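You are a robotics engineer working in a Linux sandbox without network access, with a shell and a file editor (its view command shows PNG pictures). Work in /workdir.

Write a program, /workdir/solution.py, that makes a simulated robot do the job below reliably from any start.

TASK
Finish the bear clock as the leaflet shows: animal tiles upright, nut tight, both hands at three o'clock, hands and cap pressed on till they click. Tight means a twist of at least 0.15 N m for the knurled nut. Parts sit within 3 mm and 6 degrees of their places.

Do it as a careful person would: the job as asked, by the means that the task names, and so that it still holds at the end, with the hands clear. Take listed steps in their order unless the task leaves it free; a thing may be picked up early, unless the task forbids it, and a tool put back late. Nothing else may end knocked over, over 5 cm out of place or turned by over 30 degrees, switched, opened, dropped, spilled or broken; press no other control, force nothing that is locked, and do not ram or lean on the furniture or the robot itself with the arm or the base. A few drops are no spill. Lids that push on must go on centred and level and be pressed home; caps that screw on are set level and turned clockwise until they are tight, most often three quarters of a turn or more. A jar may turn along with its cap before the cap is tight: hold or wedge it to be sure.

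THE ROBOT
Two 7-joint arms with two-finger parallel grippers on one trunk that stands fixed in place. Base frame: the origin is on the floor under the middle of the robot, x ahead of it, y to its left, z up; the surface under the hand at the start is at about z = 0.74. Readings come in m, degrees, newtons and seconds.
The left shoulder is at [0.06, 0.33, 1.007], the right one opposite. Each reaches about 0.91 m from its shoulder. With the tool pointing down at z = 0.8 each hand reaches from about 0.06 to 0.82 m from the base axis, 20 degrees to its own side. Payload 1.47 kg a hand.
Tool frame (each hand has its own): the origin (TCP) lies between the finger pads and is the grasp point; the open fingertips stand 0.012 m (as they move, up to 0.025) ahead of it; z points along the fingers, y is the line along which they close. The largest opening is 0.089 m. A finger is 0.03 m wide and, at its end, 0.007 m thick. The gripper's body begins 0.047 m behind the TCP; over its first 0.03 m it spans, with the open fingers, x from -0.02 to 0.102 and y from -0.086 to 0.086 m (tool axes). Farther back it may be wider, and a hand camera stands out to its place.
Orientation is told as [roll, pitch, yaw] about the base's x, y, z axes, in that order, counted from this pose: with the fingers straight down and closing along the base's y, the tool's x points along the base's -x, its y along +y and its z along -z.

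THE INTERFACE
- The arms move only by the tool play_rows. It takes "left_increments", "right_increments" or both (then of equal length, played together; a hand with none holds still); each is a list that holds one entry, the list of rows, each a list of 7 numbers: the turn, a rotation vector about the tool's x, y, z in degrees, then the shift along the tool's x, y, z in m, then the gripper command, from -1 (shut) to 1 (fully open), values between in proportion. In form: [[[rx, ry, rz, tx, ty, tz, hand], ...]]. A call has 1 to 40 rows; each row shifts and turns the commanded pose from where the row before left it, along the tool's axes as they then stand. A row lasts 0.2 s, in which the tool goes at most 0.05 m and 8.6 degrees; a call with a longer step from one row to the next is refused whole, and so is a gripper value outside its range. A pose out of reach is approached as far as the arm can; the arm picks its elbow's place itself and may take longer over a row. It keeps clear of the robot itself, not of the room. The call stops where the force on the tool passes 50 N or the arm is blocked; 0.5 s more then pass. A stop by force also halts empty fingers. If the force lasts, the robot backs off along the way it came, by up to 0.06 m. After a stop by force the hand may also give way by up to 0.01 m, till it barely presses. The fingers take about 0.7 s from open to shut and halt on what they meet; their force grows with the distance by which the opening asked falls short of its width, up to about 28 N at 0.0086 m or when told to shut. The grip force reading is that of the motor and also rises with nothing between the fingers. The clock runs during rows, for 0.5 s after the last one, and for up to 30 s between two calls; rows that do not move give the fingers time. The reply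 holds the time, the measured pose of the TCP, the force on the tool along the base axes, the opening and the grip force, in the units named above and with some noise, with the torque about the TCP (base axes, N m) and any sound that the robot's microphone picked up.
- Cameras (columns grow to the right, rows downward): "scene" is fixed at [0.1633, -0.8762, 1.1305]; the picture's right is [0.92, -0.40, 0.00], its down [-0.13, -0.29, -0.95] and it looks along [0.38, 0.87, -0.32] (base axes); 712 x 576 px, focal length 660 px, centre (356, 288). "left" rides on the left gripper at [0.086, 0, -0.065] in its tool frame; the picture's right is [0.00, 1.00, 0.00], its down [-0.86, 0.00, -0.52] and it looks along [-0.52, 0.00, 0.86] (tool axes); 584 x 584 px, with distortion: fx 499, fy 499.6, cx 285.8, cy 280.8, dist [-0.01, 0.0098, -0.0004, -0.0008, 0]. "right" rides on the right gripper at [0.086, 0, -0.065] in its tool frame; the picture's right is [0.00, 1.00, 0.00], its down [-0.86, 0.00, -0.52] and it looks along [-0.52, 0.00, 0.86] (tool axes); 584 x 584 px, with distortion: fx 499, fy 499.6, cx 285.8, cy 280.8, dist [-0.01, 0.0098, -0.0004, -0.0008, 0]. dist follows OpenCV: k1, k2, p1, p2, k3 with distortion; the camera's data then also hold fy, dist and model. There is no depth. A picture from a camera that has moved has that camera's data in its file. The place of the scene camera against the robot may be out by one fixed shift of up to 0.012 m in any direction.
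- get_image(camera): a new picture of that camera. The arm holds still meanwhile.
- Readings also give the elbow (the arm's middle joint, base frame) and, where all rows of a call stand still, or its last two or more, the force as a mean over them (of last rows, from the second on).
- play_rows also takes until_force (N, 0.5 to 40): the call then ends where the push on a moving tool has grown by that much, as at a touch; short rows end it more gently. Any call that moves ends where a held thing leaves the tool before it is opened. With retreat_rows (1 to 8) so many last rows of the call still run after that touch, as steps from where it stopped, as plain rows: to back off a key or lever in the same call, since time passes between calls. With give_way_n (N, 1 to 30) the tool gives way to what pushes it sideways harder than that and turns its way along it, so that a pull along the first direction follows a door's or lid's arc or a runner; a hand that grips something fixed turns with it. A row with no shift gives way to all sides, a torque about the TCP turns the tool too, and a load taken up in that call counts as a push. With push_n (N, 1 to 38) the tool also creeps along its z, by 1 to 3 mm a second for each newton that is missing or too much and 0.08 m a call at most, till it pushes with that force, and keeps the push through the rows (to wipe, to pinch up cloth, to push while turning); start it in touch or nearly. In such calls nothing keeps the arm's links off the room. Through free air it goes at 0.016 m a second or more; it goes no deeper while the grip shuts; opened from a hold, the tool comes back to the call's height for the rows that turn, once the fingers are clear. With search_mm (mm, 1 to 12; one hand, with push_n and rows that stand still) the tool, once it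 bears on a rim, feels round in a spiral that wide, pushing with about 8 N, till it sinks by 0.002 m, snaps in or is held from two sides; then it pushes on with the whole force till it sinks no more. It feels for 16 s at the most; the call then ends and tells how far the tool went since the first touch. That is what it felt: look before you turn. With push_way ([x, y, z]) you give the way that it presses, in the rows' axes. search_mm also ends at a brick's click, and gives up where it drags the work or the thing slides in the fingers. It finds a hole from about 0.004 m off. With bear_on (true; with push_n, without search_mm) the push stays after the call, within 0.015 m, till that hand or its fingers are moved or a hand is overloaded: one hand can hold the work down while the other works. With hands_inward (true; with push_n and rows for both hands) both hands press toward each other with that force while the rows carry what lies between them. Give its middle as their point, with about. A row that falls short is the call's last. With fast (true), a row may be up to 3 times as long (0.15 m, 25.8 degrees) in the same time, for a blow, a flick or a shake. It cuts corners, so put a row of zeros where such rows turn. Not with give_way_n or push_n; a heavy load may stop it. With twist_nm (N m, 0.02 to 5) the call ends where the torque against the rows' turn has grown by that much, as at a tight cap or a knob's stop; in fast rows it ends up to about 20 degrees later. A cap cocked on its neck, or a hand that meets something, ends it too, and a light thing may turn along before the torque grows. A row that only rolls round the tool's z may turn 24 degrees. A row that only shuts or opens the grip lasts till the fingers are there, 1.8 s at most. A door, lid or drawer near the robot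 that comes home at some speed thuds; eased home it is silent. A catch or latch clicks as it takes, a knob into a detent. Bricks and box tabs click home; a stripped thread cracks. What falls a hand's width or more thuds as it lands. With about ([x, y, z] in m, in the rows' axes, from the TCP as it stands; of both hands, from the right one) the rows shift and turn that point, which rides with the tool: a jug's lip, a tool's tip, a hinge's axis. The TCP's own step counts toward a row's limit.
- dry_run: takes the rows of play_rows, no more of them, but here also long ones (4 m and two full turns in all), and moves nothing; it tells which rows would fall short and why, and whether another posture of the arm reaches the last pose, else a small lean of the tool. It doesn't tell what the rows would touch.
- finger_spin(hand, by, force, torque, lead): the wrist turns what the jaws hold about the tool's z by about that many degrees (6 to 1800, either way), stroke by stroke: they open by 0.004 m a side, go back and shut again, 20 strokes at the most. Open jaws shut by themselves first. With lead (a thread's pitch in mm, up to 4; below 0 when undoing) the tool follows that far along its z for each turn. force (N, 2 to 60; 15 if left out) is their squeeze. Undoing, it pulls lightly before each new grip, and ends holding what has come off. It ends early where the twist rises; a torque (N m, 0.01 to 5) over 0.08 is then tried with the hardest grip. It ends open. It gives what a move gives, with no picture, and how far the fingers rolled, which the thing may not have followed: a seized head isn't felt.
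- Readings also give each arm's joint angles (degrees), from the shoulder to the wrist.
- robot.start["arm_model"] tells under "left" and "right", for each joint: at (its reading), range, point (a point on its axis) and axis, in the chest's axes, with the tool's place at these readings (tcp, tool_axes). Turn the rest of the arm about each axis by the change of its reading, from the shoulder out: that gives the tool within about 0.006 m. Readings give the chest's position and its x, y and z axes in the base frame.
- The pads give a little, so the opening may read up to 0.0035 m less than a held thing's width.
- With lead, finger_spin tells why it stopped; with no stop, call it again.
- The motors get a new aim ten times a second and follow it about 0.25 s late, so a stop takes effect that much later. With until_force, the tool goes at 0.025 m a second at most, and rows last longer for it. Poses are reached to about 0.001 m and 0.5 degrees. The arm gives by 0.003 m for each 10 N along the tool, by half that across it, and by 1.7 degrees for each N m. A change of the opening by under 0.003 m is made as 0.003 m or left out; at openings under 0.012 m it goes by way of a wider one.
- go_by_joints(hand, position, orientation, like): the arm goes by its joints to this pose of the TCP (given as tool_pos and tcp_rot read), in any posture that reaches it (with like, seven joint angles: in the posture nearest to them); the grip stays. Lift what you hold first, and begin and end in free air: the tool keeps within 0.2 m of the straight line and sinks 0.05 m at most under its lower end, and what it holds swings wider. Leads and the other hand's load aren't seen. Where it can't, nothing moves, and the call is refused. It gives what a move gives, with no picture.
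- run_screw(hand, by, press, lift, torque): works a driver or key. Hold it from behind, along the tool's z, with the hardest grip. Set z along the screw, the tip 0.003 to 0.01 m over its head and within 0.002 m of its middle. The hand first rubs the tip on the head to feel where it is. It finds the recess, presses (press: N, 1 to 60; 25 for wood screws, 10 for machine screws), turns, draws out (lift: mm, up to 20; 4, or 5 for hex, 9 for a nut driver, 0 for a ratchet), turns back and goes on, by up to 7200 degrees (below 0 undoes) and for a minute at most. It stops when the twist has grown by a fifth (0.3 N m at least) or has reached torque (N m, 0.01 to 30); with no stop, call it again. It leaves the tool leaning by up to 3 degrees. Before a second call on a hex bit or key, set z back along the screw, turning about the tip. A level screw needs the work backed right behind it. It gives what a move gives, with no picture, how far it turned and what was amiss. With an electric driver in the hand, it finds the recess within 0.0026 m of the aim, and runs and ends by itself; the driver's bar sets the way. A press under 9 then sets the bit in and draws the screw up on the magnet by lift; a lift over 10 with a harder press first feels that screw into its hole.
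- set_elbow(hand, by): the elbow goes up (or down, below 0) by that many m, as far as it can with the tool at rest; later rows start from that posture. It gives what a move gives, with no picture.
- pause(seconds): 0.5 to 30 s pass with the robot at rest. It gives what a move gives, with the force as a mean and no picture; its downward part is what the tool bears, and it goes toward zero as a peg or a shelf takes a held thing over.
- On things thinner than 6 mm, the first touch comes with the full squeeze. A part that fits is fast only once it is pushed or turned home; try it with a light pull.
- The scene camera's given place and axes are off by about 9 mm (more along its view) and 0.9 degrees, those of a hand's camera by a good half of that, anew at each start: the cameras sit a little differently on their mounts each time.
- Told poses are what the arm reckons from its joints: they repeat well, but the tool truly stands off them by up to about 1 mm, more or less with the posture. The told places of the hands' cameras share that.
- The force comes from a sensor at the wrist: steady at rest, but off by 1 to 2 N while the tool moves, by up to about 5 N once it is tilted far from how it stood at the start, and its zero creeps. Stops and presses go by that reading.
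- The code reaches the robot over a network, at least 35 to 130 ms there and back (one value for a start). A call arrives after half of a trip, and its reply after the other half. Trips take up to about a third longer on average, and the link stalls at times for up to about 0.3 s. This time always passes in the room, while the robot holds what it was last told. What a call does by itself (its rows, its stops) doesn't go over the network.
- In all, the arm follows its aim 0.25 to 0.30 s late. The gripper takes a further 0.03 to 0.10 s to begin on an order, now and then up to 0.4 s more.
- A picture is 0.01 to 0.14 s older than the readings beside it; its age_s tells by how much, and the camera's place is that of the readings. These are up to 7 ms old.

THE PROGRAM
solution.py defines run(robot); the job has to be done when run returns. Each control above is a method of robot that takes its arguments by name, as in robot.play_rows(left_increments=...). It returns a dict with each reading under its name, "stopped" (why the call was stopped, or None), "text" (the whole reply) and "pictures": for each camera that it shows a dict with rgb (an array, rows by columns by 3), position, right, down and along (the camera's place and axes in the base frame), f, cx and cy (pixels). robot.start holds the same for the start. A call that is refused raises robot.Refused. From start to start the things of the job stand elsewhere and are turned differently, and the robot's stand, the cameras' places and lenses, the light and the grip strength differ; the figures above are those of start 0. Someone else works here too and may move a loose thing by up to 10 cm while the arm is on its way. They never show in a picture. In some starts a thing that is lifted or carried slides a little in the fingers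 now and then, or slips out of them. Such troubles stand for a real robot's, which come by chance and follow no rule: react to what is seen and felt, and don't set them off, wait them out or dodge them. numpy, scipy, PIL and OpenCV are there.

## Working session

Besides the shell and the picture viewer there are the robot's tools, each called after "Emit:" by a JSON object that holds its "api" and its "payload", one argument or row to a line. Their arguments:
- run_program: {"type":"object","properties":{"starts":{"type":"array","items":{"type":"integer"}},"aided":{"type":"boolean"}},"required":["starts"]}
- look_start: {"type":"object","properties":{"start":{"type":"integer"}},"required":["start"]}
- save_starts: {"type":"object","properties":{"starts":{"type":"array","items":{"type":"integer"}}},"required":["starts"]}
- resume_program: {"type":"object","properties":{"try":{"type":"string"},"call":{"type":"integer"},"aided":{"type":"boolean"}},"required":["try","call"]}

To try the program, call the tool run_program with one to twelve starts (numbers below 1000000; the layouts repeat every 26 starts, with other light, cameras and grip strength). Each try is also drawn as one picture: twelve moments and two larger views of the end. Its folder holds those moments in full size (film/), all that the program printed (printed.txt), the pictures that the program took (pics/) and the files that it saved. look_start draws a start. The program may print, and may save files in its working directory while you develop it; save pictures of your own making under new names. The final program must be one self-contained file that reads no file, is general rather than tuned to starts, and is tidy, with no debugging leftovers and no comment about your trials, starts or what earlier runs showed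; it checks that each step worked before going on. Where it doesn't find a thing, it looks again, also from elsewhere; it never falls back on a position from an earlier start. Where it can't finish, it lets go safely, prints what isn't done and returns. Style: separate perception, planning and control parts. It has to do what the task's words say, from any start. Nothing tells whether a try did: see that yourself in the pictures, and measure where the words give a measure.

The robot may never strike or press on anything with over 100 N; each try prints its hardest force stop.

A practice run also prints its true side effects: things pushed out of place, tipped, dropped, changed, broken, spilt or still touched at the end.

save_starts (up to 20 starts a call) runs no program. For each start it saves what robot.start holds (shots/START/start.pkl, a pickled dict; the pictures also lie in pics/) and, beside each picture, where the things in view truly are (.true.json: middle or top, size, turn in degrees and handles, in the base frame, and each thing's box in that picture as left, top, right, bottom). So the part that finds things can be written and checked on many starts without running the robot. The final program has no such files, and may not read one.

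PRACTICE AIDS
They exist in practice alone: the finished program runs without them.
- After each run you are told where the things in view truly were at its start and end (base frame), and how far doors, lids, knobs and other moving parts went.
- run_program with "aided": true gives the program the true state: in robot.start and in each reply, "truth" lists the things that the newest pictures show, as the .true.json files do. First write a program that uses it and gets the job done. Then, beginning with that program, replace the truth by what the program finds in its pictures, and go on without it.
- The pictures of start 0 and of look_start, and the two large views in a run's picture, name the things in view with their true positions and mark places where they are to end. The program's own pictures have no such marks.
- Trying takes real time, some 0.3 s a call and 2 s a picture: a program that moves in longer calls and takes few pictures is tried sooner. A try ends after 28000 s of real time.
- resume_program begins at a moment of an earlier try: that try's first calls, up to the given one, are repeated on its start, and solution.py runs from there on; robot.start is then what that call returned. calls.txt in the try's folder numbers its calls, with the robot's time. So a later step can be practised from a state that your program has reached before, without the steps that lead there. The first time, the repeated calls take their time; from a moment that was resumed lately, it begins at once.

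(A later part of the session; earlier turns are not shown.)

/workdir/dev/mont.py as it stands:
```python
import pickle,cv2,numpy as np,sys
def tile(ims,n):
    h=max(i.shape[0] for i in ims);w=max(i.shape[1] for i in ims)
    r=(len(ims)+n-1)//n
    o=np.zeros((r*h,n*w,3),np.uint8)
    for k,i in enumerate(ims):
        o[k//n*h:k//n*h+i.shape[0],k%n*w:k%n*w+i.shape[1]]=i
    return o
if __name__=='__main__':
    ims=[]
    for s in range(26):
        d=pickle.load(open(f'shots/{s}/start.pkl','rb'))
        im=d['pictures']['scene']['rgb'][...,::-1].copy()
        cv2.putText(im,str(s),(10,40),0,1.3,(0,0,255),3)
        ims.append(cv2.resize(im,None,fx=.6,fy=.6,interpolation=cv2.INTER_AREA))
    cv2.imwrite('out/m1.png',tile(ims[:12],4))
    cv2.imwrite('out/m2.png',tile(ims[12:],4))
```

```bash
cd /workdir; cat dev/src/40_control.py dev/src/50_task.py
```

```text
# ======================================================================================
# Control: one arm
# ======================================================================================

FINGERS_DOWN = np.diag([-1.0, 1.0, -1.0])        # the tool's axes when roll, pitch and yaw read zero
MOST_ROWS = 40
ARM_GIVE = 0.0007                                # m that the aim runs ahead of the tool for each newton of push


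class Link:
    """The robot and its latest readings."""

    def __init__(self, robot):
        self.robot = robot
        self.readings = robot.start
        self.clicked = False                     # whether a click has been heard since this was last cleared

    def call(self, control, **arguments):
        try:
            self.readings = getattr(self.robot, control)(**arguments)
        except self.robot.Refused as refusal:
            raise Trouble(f"{control} was refused: {refusal}") from refusal
        self.clicked |= any(sound in str(self.readings.get("heard")) for sound in ("snap", "click"))
        return self.readings

    def picture(self, camera):
        return self.robot.get_image(camera=camera)["pictures"][camera]


class Arm:
    """One arm with its gripper and camera. `aim` is the pose that its rows have commanded so far."""

    def __init__(self, link, name):
        self.link, self.name = link, name
        start = link.robot.start
        side = 1 if name == "left" else -1
        self.chain = Kinematics(start["arm_model"][name], frame(start["chest position"], np.transpose(start["chest axes"])))
        self.rest, self.keep_out = rest_pose(side), rest_space(-side)
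        self.mount = np.eye(4)
        self.aim = self.pose
        self.jaw = self.opening
        self.load = None                         # a sighting, in the tool's frame, of what the fingers hold

    def reading(self, name):
        return np.array(self.link.readings[f"{self.name}_{name}"], float)

    @property
    def pose(self):
        return frame(self.reading("tool_pos"), turn("xyz", self.reading("tcp_rot")) @ FINGERS_DOWN)

    @property
    def opening(self):
        return float(self.reading("width"))

    def look(self):
        return View(self.link.picture(self.name), self.mount, self.pose, self.opening)

    def play(self, poses, **options):
        """Run through the poses, one per row. Tells why the rows ended early, or None."""
        grip = float(np.clip(2 * self.jaw / FULL_OPENING - 1, -1, 1))
        for first in range(0, len(poses), MOST_ROWS):
            path = [self.aim, *poses[first:first + MOST_ROWS]]
            steps = [inverse(a) @ b for a, b in zip(path, path[1:])]
            rows = [[*np.round(Rotation.from_matrix(step[:3, :3]).as_rotvec(degrees=True), 5).tolist(),
                     *np.round(step[:3, 3], 7).tolist(), grip] for step in steps]
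            stopped = self.link.call("play_rows", **{f"{self.name}_increments": [rows]}, **options)["stopped"]
            self.aim = self.pose if stopped else path[-1]
            if stopped and "left the tool" in stopped and self.load:
                raise Trouble("it slipped out of the fingers")
            if stopped:
                return stopped
        return None

    def follow(self, poses):
        """Run through poses in free air."""
        goal = poses[-1]
        stopped = self.play(poses)
        if stopped and "left the tool" in stopped:                       # empty fingers have lifted off something
            stopped = self.play([*paced(self.aim, goal), goal])
        if stopped:
            raise Trouble(f"the {self.name} arm stopped on its way: {stopped}")
        astray = np.linalg.norm(self.pose[:3, 3] - goal[:3, 3]) > 0.002 or angle_between(self.pose, goal) > 1.2
        self.aim = between(goal, self.pose, 1.0 if astray else 0.2)

    def glide(self, goal):
        """Move a short, straight way through free air, and come to rest."""
        self.follow([*paced(self.aim, goal), goal])

    def rise(self, height):
        self.glide(shifted(self.aim, z=height))

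    def lower(self, goal, force, stride=0.002):
        """Go to the goal until something pushes back. Tells how far above the goal the tool has stayed."""
        if self.play(paced(self.aim, goal, stride, 2.0), until_force=force):
            self.aim = shifted(goal, z=self.pose[2, 3] - goal[2, 3])
        return self.pose[2, 3] - goal[2, 3]

    def push(self, force, **options):
        """Push straight down."""
        if not self.play([self.aim] * 5, push_n=force, push_way=(-self.aim[2, :3]).tolist(), **options):
            self.aim = shifted(self.pose, z=-ARM_GIVE * force)

    def spin(self, degrees, twist, pitch):
        """Screw on what the fingers hold; they end open. Tells whether it has taken the twist."""
        reply = self.link.call("finger_spin", hand=self.name, by=degrees, force=15, torque=twist, lead=pitch)
        self.aim, self.jaw = self.pose, self.opening
        return "torque" in str(reply["stopped"])

    def set_jaw(self, opening):
        if abs(opening - self.jaw) > MM:
            self.jaw = opening
            self.play([self.aim])

    def swing(self, posture):
        """Go by the joints to a posture."""
        pose = self.chain.forward(np.array([posture]))[0][0]
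        angles = Rotation.from_matrix(pose[:3, :3] @ FINGERS_DOWN).as_euler("xyz", degrees=True)
        stopped = self.link.call("go_by_joints", hand=self.name, position=pose[:3, 3].tolist(),
                                 orientation=angles.tolist(), like=np.asarray(posture).tolist())["stopped"]
        self.aim = self.pose if stopped else pose
        if stopped:
            raise Trouble(f"the {self.name} arm stopped on its way: {stopped}")

    def go_to_rest(self):
        """From any posture: bring the elbow upright, away from the walls, and then draw the hand back."""
        roll = np.clip(self.reading("joint angles")[6], -150, 150)
        for posture in self.chain.inverse(np.array([self.pose, self.rest]))[0]:
            self.swing([*posture[:6], roll])


# ======================================================================================
# Control: the job
# ======================================================================================

TIGHT_TWIST = 0.25                               # N m; the task asks for 0.15
THREAD_PITCH = 1.25                              # mm
ATTEMPTS = 10                                    # grasps for one step
PRESS_FORCES = (18, 26, 32, 38)

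# How far above its seat a part may come to rest before it is screwed or pressed home.
SLACK = {"tile": 0.0025, "rosette": 0.003, "nut": 0.008, "hand": 0.004, "cap": 0.003}


class Job:
    def __init__(self, robot):
        self.link = Link(robot)
        self.arms = [Arm(self.link, name) for name in ("left", "right")]
        self.scene = Scene(flat_pose(0.64, 0, TABLE_Z + CLOCK_HEIGHT, 0))
        self.at_work = None                      # the arm that is away from its place of rest
        self.last_seen = {}

    # ---- Getting about ----------------------------------------------------------------

    def travel(self, arm, goal, load=()):
        if self.at_work not in (None, arm):
            self.travel(self.at_work, self.at_work.rest)
        self.at_work = arm
        obstacles = [*self.scene.obstacles(), arm.keep_out]
        route = plan_route(arm.chain, arm.aim, goal, max(arm.opening, arm.jaw), obstacles, load)
        if route is None:
            raise Trouble(f"there is no clear way for the {arm.name} arm")
        for posture in route:
            arm.swing(posture)

    def view_of(self, arm, target, distance, heading=0, tilt=28):
        """A picture of the target, or None where the arm can find no place to look from."""
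        pose = plan_viewpoint(arm.chain, [*self.scene.obstacles(), arm.keep_out], target, distance, heading, tilt)
        if pose is None:
            return None
        arm.set_jaw(FULL_OPENING)
        self.travel(arm, pose)
        return arm.look()

    # ---- Finding things ---------------------------------------------------------------

    def calibrate_camera(self, arm):
        """Find the clock and how this arm's camera sits, from views all round. Returns these views."""
        views, shots = [], []
        for distance, heading, tilt in ((0.42, 0, 28), (0.30, 115, 5), (0.28, 0, 10), (0.30, -115, 5),
                                        (0.36, -50, 20), (0.36, 50, 20), (0.45, 0, 10)):
            view = self.view_of(arm, self.scene.clock[:3, 3], distance, heading, tilt)
            rough = spot_clock(view) if view else None
            clock = None if rough is None else fit_clock(view, rough, [], rough=True)
            if clock is None:
                continue
            views.append(view)
            shots.append((view.told, inverse(view.pose) @ clock))
            self.scene.clock = flat_pose(*clock[:2, 3], TABLE_Z + CLOCK_HEIGHT, yaw_of(clock))
            if len(shots) >= 4:
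                mount, clock, error = calibrate(shots)
                if error < 0.0012:
                    arm.mount, self.scene.clock, self.scene.middle = mount, clock, clock[:2, 3]
                    for view in views:
                        view.pose = view.told @ mount
                    return views
                del shots[0]
        raise Trouble(f"the {arm.name} camera did not find the clock")

    def survey(self, arm):
        """Views over the arm's side of the table."""
        side = np.sign(arm.rest[1, 3])
        spots = self.scene.middle + [(-0.17, 0.16 * side), (0.14, 0.32 * side), (-0.10, 0.38 * side)]
        views = [self.view_of(arm, at_height(spot, TABLE_Z), 0.36) for spot in spots]
        return [view for view in views if view]

    def prepare(self):
        of_clock, of_table = [], []
        for arm in self.arms:
            arm.go_to_rest()
        for arm in self.arms[::-1]:
            of_clock += self.calibrate_camera(arm)
            of_table += self.survey(arm)
        self.scene.leaflet = find_leaflet(of_clock + of_table, self.scene.clock)
        for view in of_table:
            self.scene.note_parts(view)

    def review_clock(self):
        """Look at the whole clock, which may have been moved."""
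        for distance, heading in ((0.30, 0), (0.42, 0), (0.36, 60), (0.36, -60)):
            view = self.view_of(self.at_work, self.scene.clock[:3, 3], distance, heading, 15)
            if view and (self.scene.note_clock(view) is not None or self.scene.note_clock(view, spot_clock(view)) is not None):
                return view
        raise Trouble("the clock cannot be found")

    def search(self, kind):
        """Look for a missing part: first where one was last, then on the clock and over the whole table."""
        scene = self.scene
        last = self.last_seen.get(kind, scene.middle - (0.2, 0))
        near = [(spot, 0.24, heading) for spot in (last, scene.clock[:2, 3]) for heading in (0, 80, -80)]
        sweep = scene.middle + list(product((-0.27, -0.05, 0.2), (-0.42, -0.21, 0, 0.21, 0.45)))
        far = [(spot, 0.34, 0) for spot in sorted(sweep, key=lambda spot: np.linalg.norm(spot - last))]
        for spot, distance, heading in [*near[:3], *far[:4], *near[3:], *far[4:]]:
            if scene.lacking(kind) <= 0:
                return
            arm = self.at_work if abs(spot[1]) < 0.15 else self.arms[int(spot[1] < 0)]
            view = self.view_of(arm, at_height(spot, scene.surface_at(spot)), distance, heading, 15)
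            if view:
                scene.note_parts(view)
                scene.note_stray(view, kind, spot)

    # ---- Handling a part --------------------------------------------------------------

    def pick(self, plan):
        """Close the fingers on a loose part, after a last look at it from above."""
        arm, kind, scene = plan.arm, plan.part.kind, self.scene
        self.last_seen[kind] = plan.part.pose[:2, 3]
        opening = jaw_opening(kind, plan.grasp)
        arm.set_jaw(opening)
        self.travel(arm, shifted(plan.part.pose @ plan.grasp, z=HOVER))
        pose = scene.claim(arm.look(), plan.part)
        grasp = pose @ plan.grasp
        scene.tried.append(grasp)
        arm.glide(shifted(grasp, z=0.018))
        if arm.lower(grasp, 5, stride=0.005) > 0.002:
            raise Trouble("the fingers met something on their way down")
        arm.set_jaw(0)
        if not kind.width - 0.0035 < arm.opening < opening - JAW_PLAY + 0.002:
            raise Trouble(f"the fingers closed to {arm.opening / MM:.0f} mm")
        scene.tried.pop()
        arm.load = Sighting(kind, centred_between_pads(kind, inverse(arm.pose) @ pose, arm.opening), 1.0)

    def carry(self, arm, goal):
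        """Bring the held part to a pose."""
        kind, held, _ = arm.load
        goal, load = goal @ inverse(held), load_points(kind, held)
        way = plan_carry(arm.chain, arm.aim, goal, arm.opening, [*self.scene.obstacles(), arm.keep_out], load)
        if way:
            arm.follow(way)
        else:
            arm.rise(0.06)
            self.travel(arm, goal, load)

    def check_load(self, arm):
        """A picture, from which the part's place in the fingers is brought up to date."""
        view = arm.look()
        part = fit_held(view, arm.load.kind, arm.load.pose)
        if part.quality < 0.4:
            raise Trouble("it is not seen in the fingers")
        arm.load = part
        return view

    def let_go(self, arm):
        arm.load = None
        arm.set_jaw(min(arm.opening + JAW_PLAY, FULL_OPENING))
        arm.rise(HOVER)

    def put_down(self, arm, target):
        """Lay the held part on the table, and see where it lies."""
        kind = arm.load.kind
        self.last_seen[kind] = target[:2, 3]
        self.carry(arm, shifted(target, z=0.02))
        with suppress(Trouble):
            self.check_load(arm)
        arm.lower(shifted(target, z=-0.002) @ inverse(arm.load.pose), 3)
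        self.let_go(arm)
        self.scene.note_parts(arm.look())

    def free_hand(self):
        """After a trouble: lay down what is still held, and take the open fingers clear."""
        arm = self.at_work
        if arm.load and arm.opening > 0.005:
            part = arm.pose @ arm.load.pose
            spot = free_spot(self.scene, arm.load.kind, (self.scene.clock[0, 3] - 0.2, part[1, 3]))
            target = frame(spot, part[:3, :3]) if has_fallen_over(part) else flat_pose(*spot, yaw_of(part))
            with suppress(Trouble):
                return self.put_down(arm, resting(arm.load.kind, target, TABLE_Z))
        if arm.load:
            self.last_seen[arm.load.kind] = arm.pose[:2, 3]
        self.let_go(arm)

    # ---- Putting a part in its place --------------------------------------------------

    def sink(self, arm, kind, goal):
        """Lower the held part, feeling for the way on where it bears on a step of the spindle. Tells whether it is down."""
        arm.lower(shifted(goal, z=-0.001), 4)
        _log("   SHORT", kind.name, round((arm.pose[2, 3] - goal[2, 3]) * 1e3, 1), "off", _d(goal, arm.pose))
        for _ in range(0 if kind.shape == "tile" else 3):
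            if arm.pose[2, 3] - goal[2, 3] > SLACK[kind.shape]:
                arm.push(6, search_mm=2)
                _log("   FELT", kind.name, round((arm.pose[2, 3] - goal[2, 3]) * 1e3, 1), "off", _d(goal, arm.pose))
        return arm.pose[2, 3] - goal[2, 3] <= SLACK[kind.shape]

    def insert(self, arm, seat):
        """Bring the held part into its seat, which is given in the clock's frame."""
        kind, grasped, _ = arm.load
        if self.scene.is_threaded(kind, arm.pose @ grasped):
            goal = self.scene.clock @ seat @ inverse(grasped)
            arm.glide(shifted(goal, z=arm.pose[2, 3] - goal[2, 3]))
            self.sink(arm, kind, goal)
            return
        entry = (0 if kind.shape == "tile" else SPINDLE_HEIGHT) - seat[2, 3]
        hover = entry + (0.014 if kind.shape == "tile" else 0.009)
        self.carry(arm, shifted(self.scene.clock @ seat, z=hover))
        for offset in ((0, 0), (0, 0), *circle(0.001, 6)):
            view = self.check_load(arm)
            held = arm.load.pose
            slide = inverse(grasped) @ held
            if np.linalg.norm(slide[:3, 3]) > 0.0025 or lean_of(slide) > 6 or kind.blade and abs(yaw_of(slide)) > 15:
                raise Trouble("it has slid in the fingers")
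            if self.scene.note_clock(view, blockers=part_boxes(kind, view.tool @ held)) is None:
                raise Trouble("the clock is not where it was")
            goal = shifted(self.scene.clock @ seat @ inverse(held), *offset)
            arm.glide(shifted(goal, z=entry + 0.003))
            if self.sink(arm, kind, goal):
                return
            arm.rise(goal[2, 3] + hover - arm.aim[2, 3])
        raise Trouble("it does not go into its place")

    def tighten(self, arm, lowest):
        """Screw the nut down. Each bout starts no lower than `lowest`, which keeps the fingertips off the rosette."""
        for _ in range(6):
            if arm.spin(1800, TIGHT_TWIST, THREAD_PITCH):
                return
            if arm.pose[2, 3] < lowest - MM:
                arm.rise(lowest - arm.pose[2, 3])
        raise Trouble("it does not get tight")

    def confirm(self, arm, kind, seat, degrees=5):
        """Make sure that a part sits in its seat, looking from elsewhere if the first picture leaves a doubt."""
        self.last_seen[kind] = (self.scene.clock @ seat)[:2, 3]
        if self.scene.is_seated(arm.look(), kind, seat, degrees):
            return
        for heading in (0, 70):
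            view = self.view_of(arm, (self.scene.clock @ seat)[:3, 3], 0.2, heading, 15)
            if view and self.scene.is_seated(view, kind, seat, degrees):
                return
        raise Trouble("it does not sit in its place")

    def press_home(self, arm, kind, tool):
        """Press a hand or the cap on with the fingertips. `tool` is the pose in which the fingers set it on."""
        top = shifted(tool, z=kind.height - GRIP_HEIGHT[kind.shape])
        if gap_between(arm.aim, top) > 0.005:
            self.travel(arm, shifted(top, z=0.03))
        arm.set_jaw(0.008 if kind.blade else 0.0)
        arm.glide(shifted(top, z=0.005))
        arm.lower(shifted(top, z=-0.004), 3)
        for force in PRESS_FORCES:
            arm.push(force)
            if self.link.clicked:
                break
        arm.glide(shifted(top, z=0.03))
        arm.set_jaw(kind.width + JAW_PLAY)
        if not self.link.clicked:
            raise Trouble("it does not click")

    def seat(self, arm, kind, target):
        """Put the held part in its place and make it fast."""
        seat = inverse(self.scene.clock) @ target
        self.insert(arm, seat)
        tool, home, arm.load = arm.pose, target @ inverse(arm.load.pose), None
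        self.last_seen[kind] = target[:2, 3]
        if kind is NUT:
            self.tighten(arm, home[2, 3] + 0.003)
        if kind is CAP:
            arm.push(PRESS_FORCES[0])
        if kind.shape in ("hand", "cap"):
            arm.aim = shifted(arm.aim, z=arm.pose[2, 3] - arm.aim[2, 3])
            arm.play([arm.aim])
        self.let_go(arm)
        if kind.shape in ("hand", "cap") and not self.link.clicked:
            self.confirm(arm, kind, seat, degrees=2.5)                   # once it has clicked it cannot be turned
            self.press_home(arm, kind, tool)
        self.confirm(arm, kind, seat)

    # ---- The leaflet's steps ----------------------------------------------------------

    def carry_out(self, step):
        """Do one step; after a trouble, find the part again and go on from where it lies."""
        self.link.clicked = False
        for _ in range(ATTEMPTS):
            try:
                self.search(step.kind)
                plan, seats = plan_step(self.arms, self.scene, step)
                if plan is None:
                    return
                self.pick(plan)
                if seats:
                    self.seat(plan.arm, step.kind, plan.target)
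                    self.scene.done.append(step)
                    return
                self.put_down(plan.arm, plan.target)
            except Trouble as trouble:
                print(f"{step.kind.name}: {trouble}")
                self.free_hand()
                if self.scene.lacking(step.kind) <= 0 or self.scene.surface_at(self.last_seen[step.kind]) > TABLE_Z:
                    self.review_clock()

    def run(self):
        self.prepare()
        for step in LEAFLET_STEPS:
            blocked = any(earlier.kind.shape != "tile" for earlier in self.left_undone(before=step))
            if step.kind.shape == "tile" or not blocked:
                self.carry_out(step)
        self.review_clock()
        self.travel(self.at_work, self.at_work.rest)

    def left_undone(self, before=None):
        steps = takewhile(lambda step: step is not before, LEAFLET_STEPS)
        return [step for step in steps if not any(step is other for other in self.scene.done)]


def run(robot):
    job = Job(robot)
    try:
        job.run()
    except Trouble as trouble:
        print("Stopped:", trouble)
        if job.at_work:
            with suppress(Trouble):
                job.free_hand()
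    undone = job.left_undone()
    print("Not done: " + ", ".join(step.kind.name for step in undone) if undone else "The clock is finished.")
```

```bash
cd /workdir; cat dev/build.py dev/common.py dev/x4.py /tmp/p1.py; ls dev runs | head -150
```

```text
import sys; sys.path.insert(0,'/workdir/dev')
from common import source
s=source()
if 'final' not in sys.argv[1:]:
    for f in sys.argv[1:]: s+='\n'+open(f).read()
    s+=open('/workdir/dev/hook.py').read()
open('/workdir/solution.py','w').write(s); compile(s,'s','exec'); print(len(s.splitlines()),'lines')
import sys,glob,json,pickle,time,os
sys.path.insert(0,'/workdir/dev')
import numpy as np,cv2
from mont import tile
np.set_printoptions(precision=2,suppress=True,linewidth=200)
def source(upto='99'):
    return ''.join(open(f).read() for f in sorted(glob.glob('/workdir/dev/src/*.py')) if os.path.basename(f)[:2]<=upto)
def load(upto='99'):
    import types
    m=types.ModuleType('sol'); sys.modules['sol']=m; open('/tmp/sol_dev.py','w').write(source(upto)); exec(compile(source(upto),'/tmp/sol_dev.py','exec'),m.__dict__); return m
def tool_of(S,read,h):
    return S.frame(read[h+'_tool_pos'],S.Rotation.from_euler('xyz',read[h+'_tcp_rot'],degrees=True).as_matrix()@np.diag([-1.,1,-1]))
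def draw(S,im,view,kind,pose,col=(0,255,0),sc=1):
    c=S.joined(*S.part_contours(kind,S.apply(S.inverse(pose),view.eye)))
    for u in view.project(S.apply(pose,c.points)):
        cv2.circle(im,tuple(np.round(((u+.5)*sc-.5)*16).astype(int)),8,col,-1,cv2.LINE_AA,4)
def kinds(S): return {k.name:k for k in S.TILES+S.FITTINGS}
def events(run):
    if not os.path.isdir(run): run=sorted(glob.glob(f'/workdir/runs/{int(run):03d}_*'))[0]
    return pickle.load(open(run+'/ev.pkl','rb'))
def view_of(S,D,i):
    e=D['ev'][i]; p=dict(e['pic']); p['rgb']=cv2.imdecode(p['rgb'],1)
    return S.View(p,D['mounts'][e['arm']],e['tool'],e['opening'])
def bgr(v,sc=1,gamma=1):
    im=(255*(v.rgb[...,::-1]/255)**gamma).astype(np.uint8).copy()
    return im if sc==1 else cv2.resize(im,None,fx=sc,fy=sc,interpolation=cv2.INTER_CUBIC)
def dots(im,px,col,sc=1):
    for u in px: cv2.circle(im,tuple(np.round(((u+.5)*sc-.5)*16).astype(int)),8,col,-1,cv2.LINE_AA,4)
def delta(S,a,b):
    e=S.inverse(a)@b
    return np.r_[e[:3,3]*1e3,S.Rotation.from_matrix(e[:3,:3]).as_rotvec(degrees=True)]
def crop(im,c,r):
    x,y=np.round(c).astype(int); return cv2.copyMakeBorder(im,r,r,r,r,0)[max(y,0):max(y,0)+2*r,max(x,0):max(x,0)+2*r]
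# experiment: tip upright parts onto their sides, take pictures
def _tip(self, kind, n):
    sc = self.scene
    self.search(kind)
    part = [p for p in sc.loose if p.kind is kind][0]
    spot = free_spot(sc, kind, (sc.clock[0, 3] - 0.2 - 0.07 * (n % 2), -0.2 + 0.08 * n), part)
    plans = []
    for heading in np.arange(kind.flats[0], 360, kind.flats[1]):
        grasp = grasp_pose(kind, heading, -16, 0.0015, 0)
        tools = [frame(spot) @ grasp_pose(kind, o, 62, 0.0015, 0) for o in range(-90, 91, 15)]
        sunk = TABLE_Z - apply(tools[0] @ inverse(grasp), cloud_of(kind))[:, 2].min()
        plans.append(plan_transfer(self.arms, sc, part, [shifted(t, z=max(sunk, 0)) @ inverse(grasp) for t in tools], grasp[None], 0))
    plan = min(filter(None, plans), key=lambda p: p.cost, default=None)
    if plan is None: print(kind.name, "no plan"); return
    self.pick(plan); self.put_down(plan.arm, plan.target)
    _log("TIPPED", kind.name, plan.target[:3, 3], plan.target[:3, 2], plan.cost)
    sc.loose = [p for p in sc.loose if gap_between(p.pose, plan.target) > .02] + [Sighting(kind, plan.target, 0)]
    for h in (0, 80, -80): self.view_of(plan.arm, plan.target[:3, 3], 0.24, h, 15)
def _jr(self):
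    self.prepare()
    for n, kind in enumerate((HEN, BLUE, NUT, CAP, COW, YELLOW)):
        try: _tip(self, kind, n)
        except Trouble as t: print(kind.name, t); self.free_hand()
Job.run = _jr
import re
def sub(path, old, new):
    s=open(path).read(); assert s.count(old)==1,(path,s.count(old),old[:60]); open(path,'w').write(s.replace(old,new))
M,P,PL,C,T=[f'/workdir/dev/src/{n}.py' for n in('10_models','20_perception','30_planning','40_control','50_task')]
dev:
build.py
cam.py
common.py
e1.py
e2.py
e3.py
e4.py
e5.py
e6.py
h.py
hook.py
kin0.py
lib0.py
lint.py
m.py
model0.py
mont.py
show.py
src
src_bak1
src_bak2
stats.py
t1.py
t10.py
t11.py
t12.py
t13.py
t14.py
t15.py
t16.py
t17.py
t18.py
t19.py
t2.py
t20.py
t21.py
t22.py
t23.py
t24.py
t25.py
t26.py
t27.py
t28.py
t2b.py
t3.py
t4.py
t5.py
t6.py
t7.py
t8.py
t9.py
v.py
x1.py
x2.py
x3.py
x4.py

runs:
003_start8
004_start0
005_start0
006_start0
007_start0
008_start0
009_start0
010_start0
011_start0
012_start0
012_start1
012_start2
012_start3
013_start1
014_start1
015_start0
015_start10
015_start11
015_start12
015_start2
015_start3
015_start4
015_start5
015_start6
015_start7
015_start8
015_start9
016_start0
016_start2
016_start3
016_start4
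016_start6
016_start7
017_start13
017_start14
017_start15
017_start16
017_start17
017_start18
017_start19
017_start20
017_start21
017_start22
017_start23
017_start24
018_start14
019_start39
019_start40
019_start41
019_start42
019_start43
019_start44
019_start45
019_start46
019_start47
019_start48
019_start49
019_start50
020_start14
020_start3
```

```bash
cd /workdir; cat dev/hook.py; cat dev/t24.py; cat dev/v.py; cat dev/lint.py | head -40
```

```text
# ---- dev hook ----
import pickle as _pk, time as _tm, traceback as _tb, builtins as _bi
_LOG = open("log.txt", "w", buffering=1)
_EV = []
_T = [0.0]
np.set_printoptions(precision=2, suppress=True, linewidth=250)
def _log(*a): _bi.print(f"{_T[0]:6.1f}", *a, file=_LOG)
def print(*a): _bi.print(f"{_T[0]:.0f}", " ".join(map(str, a))[:90]); _log("PRINT", *a)
def _d(a, b):
    e = inverse(a) @ b
    return np.r_[e[:3, 3] * 1e3, Rotation.from_matrix(e[:3, :3]).as_rotvec(degrees=True)]
_call = Link.call
_N = [0]
def _c(self, control, **k):
    r = _call(self, control, **k); _T[0] = r["t"]; _N[0] += 1
    h = k.get("hand") or ("left" if "left_increments" in k else "right")
    n = len(k[h + "_increments"][0]) if control == "play_rows" else ""
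    o = {a: b for a, b in k.items() if "increments" not in a and a not in ("hand", "position", "orientation", "like", "push_way")}
    x = {a: b for a, b in r.items() if not a.startswith(("left", "right", "chest", "stopped")) and a not in ("t", "text", "truth", "pictures")}
    _log(f"#{_N[0]}", h[0], control[:6], n, o or "", np.array(r[h + "_tool_pos"]) * 1e3, "F", r[h + "_force"], "Mz", r[h + "_moment"][2], "w", r[h + "_width"], "J", np.round(r[h + "_joint angles"]).astype(int), x or "", (r["stopped"] or "")[:300].replace("the force on the tool changed by as much as was asked; the commanded pose now lies on the row's line, as far al", "TOUCH")[:200])
    return r
Link.call = _c
_pic = Link.picture
def _p(self, camera):
    _N[0] += 1
    return _pic(self, camera)
Link.picture = _p
_look = Arm.look
def _l(self):
    pic = self.link.picture(self.name)
    v = View(pic, self.mount, self.pose, self.opening); v.n = len(_EV)
    pic = dict(pic); pic["rgb"] = cv2.imencode(".png", np.asarray(pic["rgb"]))[1]
    _EV.append(dict(pic=pic, arm=self.name, mount=self.mount, tool=self.pose, opening=self.opening, call=_N[0], fits=[],
                    clock=_JOB[0].scene.clock, leaflet=_JOB[0].scene.leaflet, done=[(s.kind.name, s.seat) for s in _JOB[0].scene.done]))
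    _log(f"#{_N[0]} picture {v.n}", self.name, "pose-aim", _d(self.aim, self.pose))
    return v
Arm.look = _l
def _wrap(name, show):
    f = globals()[name]
    def g(*a, **k):
        t = _tm.process_time(); r = f(*a, **k); show(r, _tm.process_time() - t, *a, **k); return r
    globals()[name] = g
def _rec(v, *x): _EV[v.n]["fits"].append(x)
def _sp(r, t, v, *a, **k):
    _log("   parts", f"{t:.1f}s", [f"{s.kind.name[:5]} {s.pose[0,3]*1e3:.1f} {s.pose[1,3]*1e3:.1f} {yaw_of(s.pose):.0f} q{s.quality:.2f}" for s in r])
    for s in r: _rec(v, "part", s.kind.name, s.pose, s.quality)
_wrap("find_parts", _sp)
def _sh(r, t, v, kind, held, *a, **k):
    _log("   held", kind.name, _d(held, r.pose), f"q{r.quality:.2f} {t:.1f}s"); _rec(v, "held", kind.name, v.tool @ r.pose, r.quality, held)
_wrap("fit_held", _sh)
def _sc(r, t, v, guess, *a, **k):
    _log("   clock", None if r is None else _d(guess, r)); _rec(v, "clock", None, r, 0, guess)
_wrap("fit_clock", _sc)
_wrap("calibrate", lambda r, t, *a: _log("   calib", _d(np.eye(4), r[0]), r[1][:3, 3] * 1e3, round(yaw_of(r[1]), 2), "err", round(r[2] * 1e3, 2)))
_wrap("find_leaflet", lambda r, t, *a: _log("   leaflet", None if r is None else (r[:2, 3] * 1e3, round(yaw_of(r))), f"{t:.1f}s"))
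def _st(r, t, v, kind, *a, **k):
    _log("   stray", kind.name, r and (r.pose[:3, 3] * 1e3, round(lean_of(r.pose)), round(yaw_of(r.pose)), round(r.quality, 2)), f"{t:.1f}s")
    if r: _rec(v, "part", kind.name, r.pose, r.quality)
_wrap("find_stray", _st)
_wrap("plan_carry", lambda r, t, *a: r or _log("   BY JOINTS"))
def _ss(r, t, arms, scene, step):
    p = r[0]
    _log("PLAN", step.kind.name, r[1], p and (p.arm.name, p.part.pose[:2, 3] * 1e3, "tilt", round(np.degrees(np.arcsin(p.grasp[2, 0]))), "cost", round(p.cost, 2)), f"{t:.1f}s")
_wrap("plan_step", _ss)
_JOB = []
_init = Job.__init__
def _i(self, robot): _JOB.append(self); _init(self, robot)
Job.__init__ = _i
_run = run
def run(robot):
    try:
        _run(robot)
    except Exception:
        _log(_tb.format_exc()); _bi.print(_tb.format_exc()[-150:])
    _pk.dump(dict(ev=_EV, mounts={a.name: a.mount for a in _JOB[0].arms}), open("ev.pkl", "wb"))
    _bi.print("sim time", _T[0], "calls", _N[0])
from common import *
S=load('30'); K=kinds(S)
rows=[]
for run in sorted(glob.glob('runs/019_start*')):
    D=events(run)
    for i,e in enumerate(D['ev']):
        cl=[f for f in e['fits'] if f[0]=='clock']
        if not cl or i<14: continue
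        v=view_of(S,D,i)
        sc=S.Scene(e['clock'],e['clock'][:2,3],e['leaflet'],[],[S.Step(K[n],s) for n,s in e['done']])
        bl=sc.on_clock()
        for f in e['fits']:
            if f[0] in('held','part') and f[2][2,3]>0.76: bl+=S.part_boxes(K[f[1]],f[2])
        guess=cl[0][4]
        scale=v.pixels_per_metre(guess[:3,3])*S.MM
        def match(pose,reach):
            ed=S.match_edges(v,S.CLOCK_CONTOUR,pose,reach,bl)
            return S.Matches(*map(np.concatenate,zip(ed,S.match_numerals(v,pose,bl))))
        pose,q=S.align(v,guess,match,(1.5,1.5,.7,.1,.1,.3),(2*scale,3,1.5))
        m=match(pose,1.5)
        rows.append((q,run[-2:],i,len(m.points),delta(S,guess,pose)))
rows.sort(key=lambda r:r[0])
for r in rows[:14]: print(r)
print(len(rows),np.percentile([r[0] for r in rows],[5,25,50,75]))
rows.sort(key=lambda r:-np.linalg.norm(r[4][:2]))
for r in rows[:8]: print(r)
# v.py run scale cols i1 i2 ...   (overlay of recorded fits)
from common import *
S=load('30'); K=kinds(S)
D=events(sys.argv[1]); sc=float(sys.argv[2]); ims=[]
for a in sys.argv[4:]:
    raw=a.endswith('r'); i=int(a.rstrip('r'))
    v=view_of(S,D,i); im=bgr(v,sc,.7)
    for f in ([] if raw else D['ev'][i]['fits']):
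        if f[0]=='clock' and f[2] is not None: dots(im,v.project(S.apply(f[2],S.CLOCK_CONTOUR.points)),(255,0,0),sc)
        elif f[1]: draw(S,im,v,K[f[1]],f[2],sc=sc)
    cv2.putText(im,str(i),(5,20),0,.7,(0,255,255),2); ims.append(im)
cv2.imwrite('out/a.png',tile(ims,int(sys.argv[3])))
import ast,sys,builtins,symtable
src=open(sys.argv[1] if len(sys.argv)>1 else '/workdir/solution.py').read()
top=symtable.symtable(src,'s','exec')
defined={s.get_name() for s in top.get_symbols() if s.is_assigned() or s.is_imported() or s.is_namespace()}
used=set()
def walk(t):
    for s in t.get_symbols():
        if s.is_global() and s.is_referenced():
            used.add(s.get_name())
            if s.get_name() not in defined and not hasattr(builtins,s.get_name()): print('undefined',s.get_name(),'in',t.get_name())
        if t.get_type()=='function' and s.is_local() and not s.is_referenced() and not s.is_free() and s.get_name() not in('_','self','.0'):
            if not any(s.get_name() in [x.get_name() for x in c.get_symbols() if x.is_free()] for c in t.get_children()): print('unused local',s.get_name(),'in',t.get_name())
    for c in t.get_children(): walk(c)
walk(top)
used|={s.get_name() for s in top.get_symbols() if s.is_referenced()}
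print('unused globals',sorted(defined-used))
tree=ast.parse(src)
attrs={n.attr for n in ast.walk(tree) if isinstance(n,ast.Attribute)}
for c in ast.walk(tree):
    if isinstance(c,ast.ClassDef):
        for f in c.body:
            if isinstance(f,ast.FunctionDef) and f.name not in attrs and not f.name.startswith('__'): print('unused method',c.name,f.name)
print('long lines',[i+1 for i,l in enumerate(src.splitlines()) if len(l)>125][:20])
```

```bash
cd /workdir; grep -H "PRINT" runs/01[5-9]_start*/log.txt | grep -v "finished" | cut -c1-170
```

```text
runs/015_start0/log.txt: 329.5 PRINT piglet tile: it no longer lies as it did
runs/015_start0/log.txt: 544.4 PRINT short hand: the right arm stopped on its way: stopped in row 3 (right 
runs/015_start0/log.txt: 628.3 PRINT Not done: the short hand could not be put in its place
runs/015_start10/log.txt:  96.7 PRINT knurled nut: it has slid in the fingers
runs/015_start10/log.txt: 581.0 PRINT short hand: the right arm stopped on its way: stopped in row 2 (right 
runs/015_start10/log.txt: 661.1 PRINT Not done: the short hand could not be put in its place
runs/015_start11/log.txt: 285.2 PRINT cow tile: it no longer lies as it did
runs/015_start11/log.txt: 290.5 PRINT cow tile: it no longer lies as it did
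runs/015_start11/log.txt: 483.1 PRINT blue flower tile: it has slid in the fingers
runs/015_start11/log.txt: 635.5 PRINT short hand: the right arm stopped on its way: stopped in row 3 (right 
runs/015_start11/log.txt: 718.9 PRINT Not done: the short hand could not be put in its place
runs/015_start12/log.txt: 500.4 PRINT short hand: the right arm stopped on its way: stopped in row 3 (right 
runs/015_start12/log.txt: 574.0 PRINT Not done: the short hand could not be put in its place
runs/015_start2/log.txt:  92.1 PRINT knurled nut: it has slid in the fingers
runs/015_start2/log.txt: 509.9 PRINT short hand: the right arm stopped on its way: stopped in row 3 (right 
runs/015_start2/log.txt: 587.4 PRINT Not done: the short hand could not be put in its place
runs/015_start3/log.txt: 330.7 PRINT piglet tile: it has slid in the fingers
runs/015_start3/log.txt: 429.9 PRINT Not done: the pink flower tile could not be put in its place
runs/015_start4/log.txt:  93.5 PRINT knurled nut: it has slid in the fingers
runs/015_start4/log.txt: 542.6 PRINT short hand: it stays 21.0 mm above its place
runs/015_start4/log.txt: 577.9 PRINT short hand: the left arm stopped on its way: stopped in row 3 (left ha
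runs/015_start4/log.txt: 652.3 PRINT Not done: the short hand could not be put in its place
runs/015_start5/log.txt: 667.8 PRINT no click
runs/015_start6/log.txt: 321.7 PRINT piglet tile: it no longer lies as it did
runs/015_start6/log.txt: 355.9 PRINT pink flower tile: it has slid in the fingers
runs/015_start6/log.txt: 587.0 PRINT short hand: the left arm stopped on its way: stopped in row 3 (left ha
runs/015_start6/log.txt: 664.3 PRINT Not done: the short hand could not be put in its place
runs/015_start7/log.txt: 583.1 PRINT short hand: the right arm stopped on its way: stopped in row 3 (right 
runs/015_start7/log.txt: 665.3 PRINT Not done: the short hand could not be put in its place
runs/015_start8/log.txt: 145.8 PRINT knurled nut: it has slid in the fingers
runs/015_start8/log.txt: 605.1 PRINT short hand: the left arm stopped on its way: stopped in row 3 (left ha
runs/015_start8/log.txt: 692.9 PRINT Not done: the short hand could not be put in its place
runs/015_start9/log.txt:  91.5 PRINT knurled nut: the fingers closed to 0 mm
runs/015_start9/log.txt: 552.7 PRINT short hand: the right arm stopped on its way: stopped in row 8 (right 
runs/015_start9/log.txt: 625.4 PRINT short hand: the right arm stopped on its way: stopped in row 2 (right 
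runs/015_start9/log.txt: 714.1 PRINT Not done: the short hand could not be put in its place
runs/016_start7/log.txt: 104.0 PRINT long hand: the fingers closed to 0 mm
runs/017_start14/log.txt:   1.7 PRINT Stopped: the left arm stopped on its way: stopped (left hand): the arm was blocked; the commanded pose is now the measured one
runs/017_start14/log.txt:   1.7 PRINT Not done: rosette, knurled nut, panda tile, cow tile, hen tile, piglet tile, pink flower tile, yellow flower tile, blue flower tile,
runs/018_start14/log.txt:  90.1 PRINT knurled nut: it no longer lies as it did
runs/018_start14/log.txt: 434.9 PRINT pink flower tile: it has slid in the fingers
runs/018_start14/log.txt: 463.0 PRINT pink flower tile: it has slid in the fingers
runs/018_start14/log.txt: 669.2 PRINT short hand: it does not sit in its place
runs/018_start14/log.txt: 701.1 PRINT short hand: it does not sit in its place
runs/018_start14/log.txt: 726.4 PRINT short hand: it does not sit in its place
runs/018_start14/log.txt: 752.1 PRINT short hand: it does not sit in its place
runs/019_start40/log.txt: 273.8 PRINT panda tile: the fingers closed to 0 mm
runs/019_start41/log.txt: 317.4 PRINT hen tile: the fingers closed to 0 mm
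runs/019_start43/log.txt:  92.5 PRINT knurled nut: it slipped out of the fingers
runs/019_start43/log.txt: 365.1 PRINT blue flower tile: the clock is not where it was
runs/019_start43/log.txt: 427.2 PRINT Not done: knurled nut, short hand, long hand, cap
runs/019_start44/log.txt: 602.5 PRINT long hand: it does not sit in its place
runs/019_start44/log.txt: 627.8 PRINT long hand: it does not sit in its place
runs/019_start45/log.txt: 597.4 PRINT blue flower tile: it is not seen in the fingers
runs/019_start46/log.txt: 485.2 PRINT green flower tile: it has slid in the fingers
runs/019_start46/log.txt: 644.6 PRINT long hand: it does not sit in its place
runs/019_start46/log.txt: 669.4 PRINT long hand: it does not sit in its place
runs/019_start46/log.txt: 694.6 PRINT long hand: it does not sit in its place
runs/019_start46/log.txt: 719.8 PRINT long hand: it does not sit in its place
runs/019_start49/log.txt: 412.8 PRINT blue flower tile: it has slid in the fingers
```

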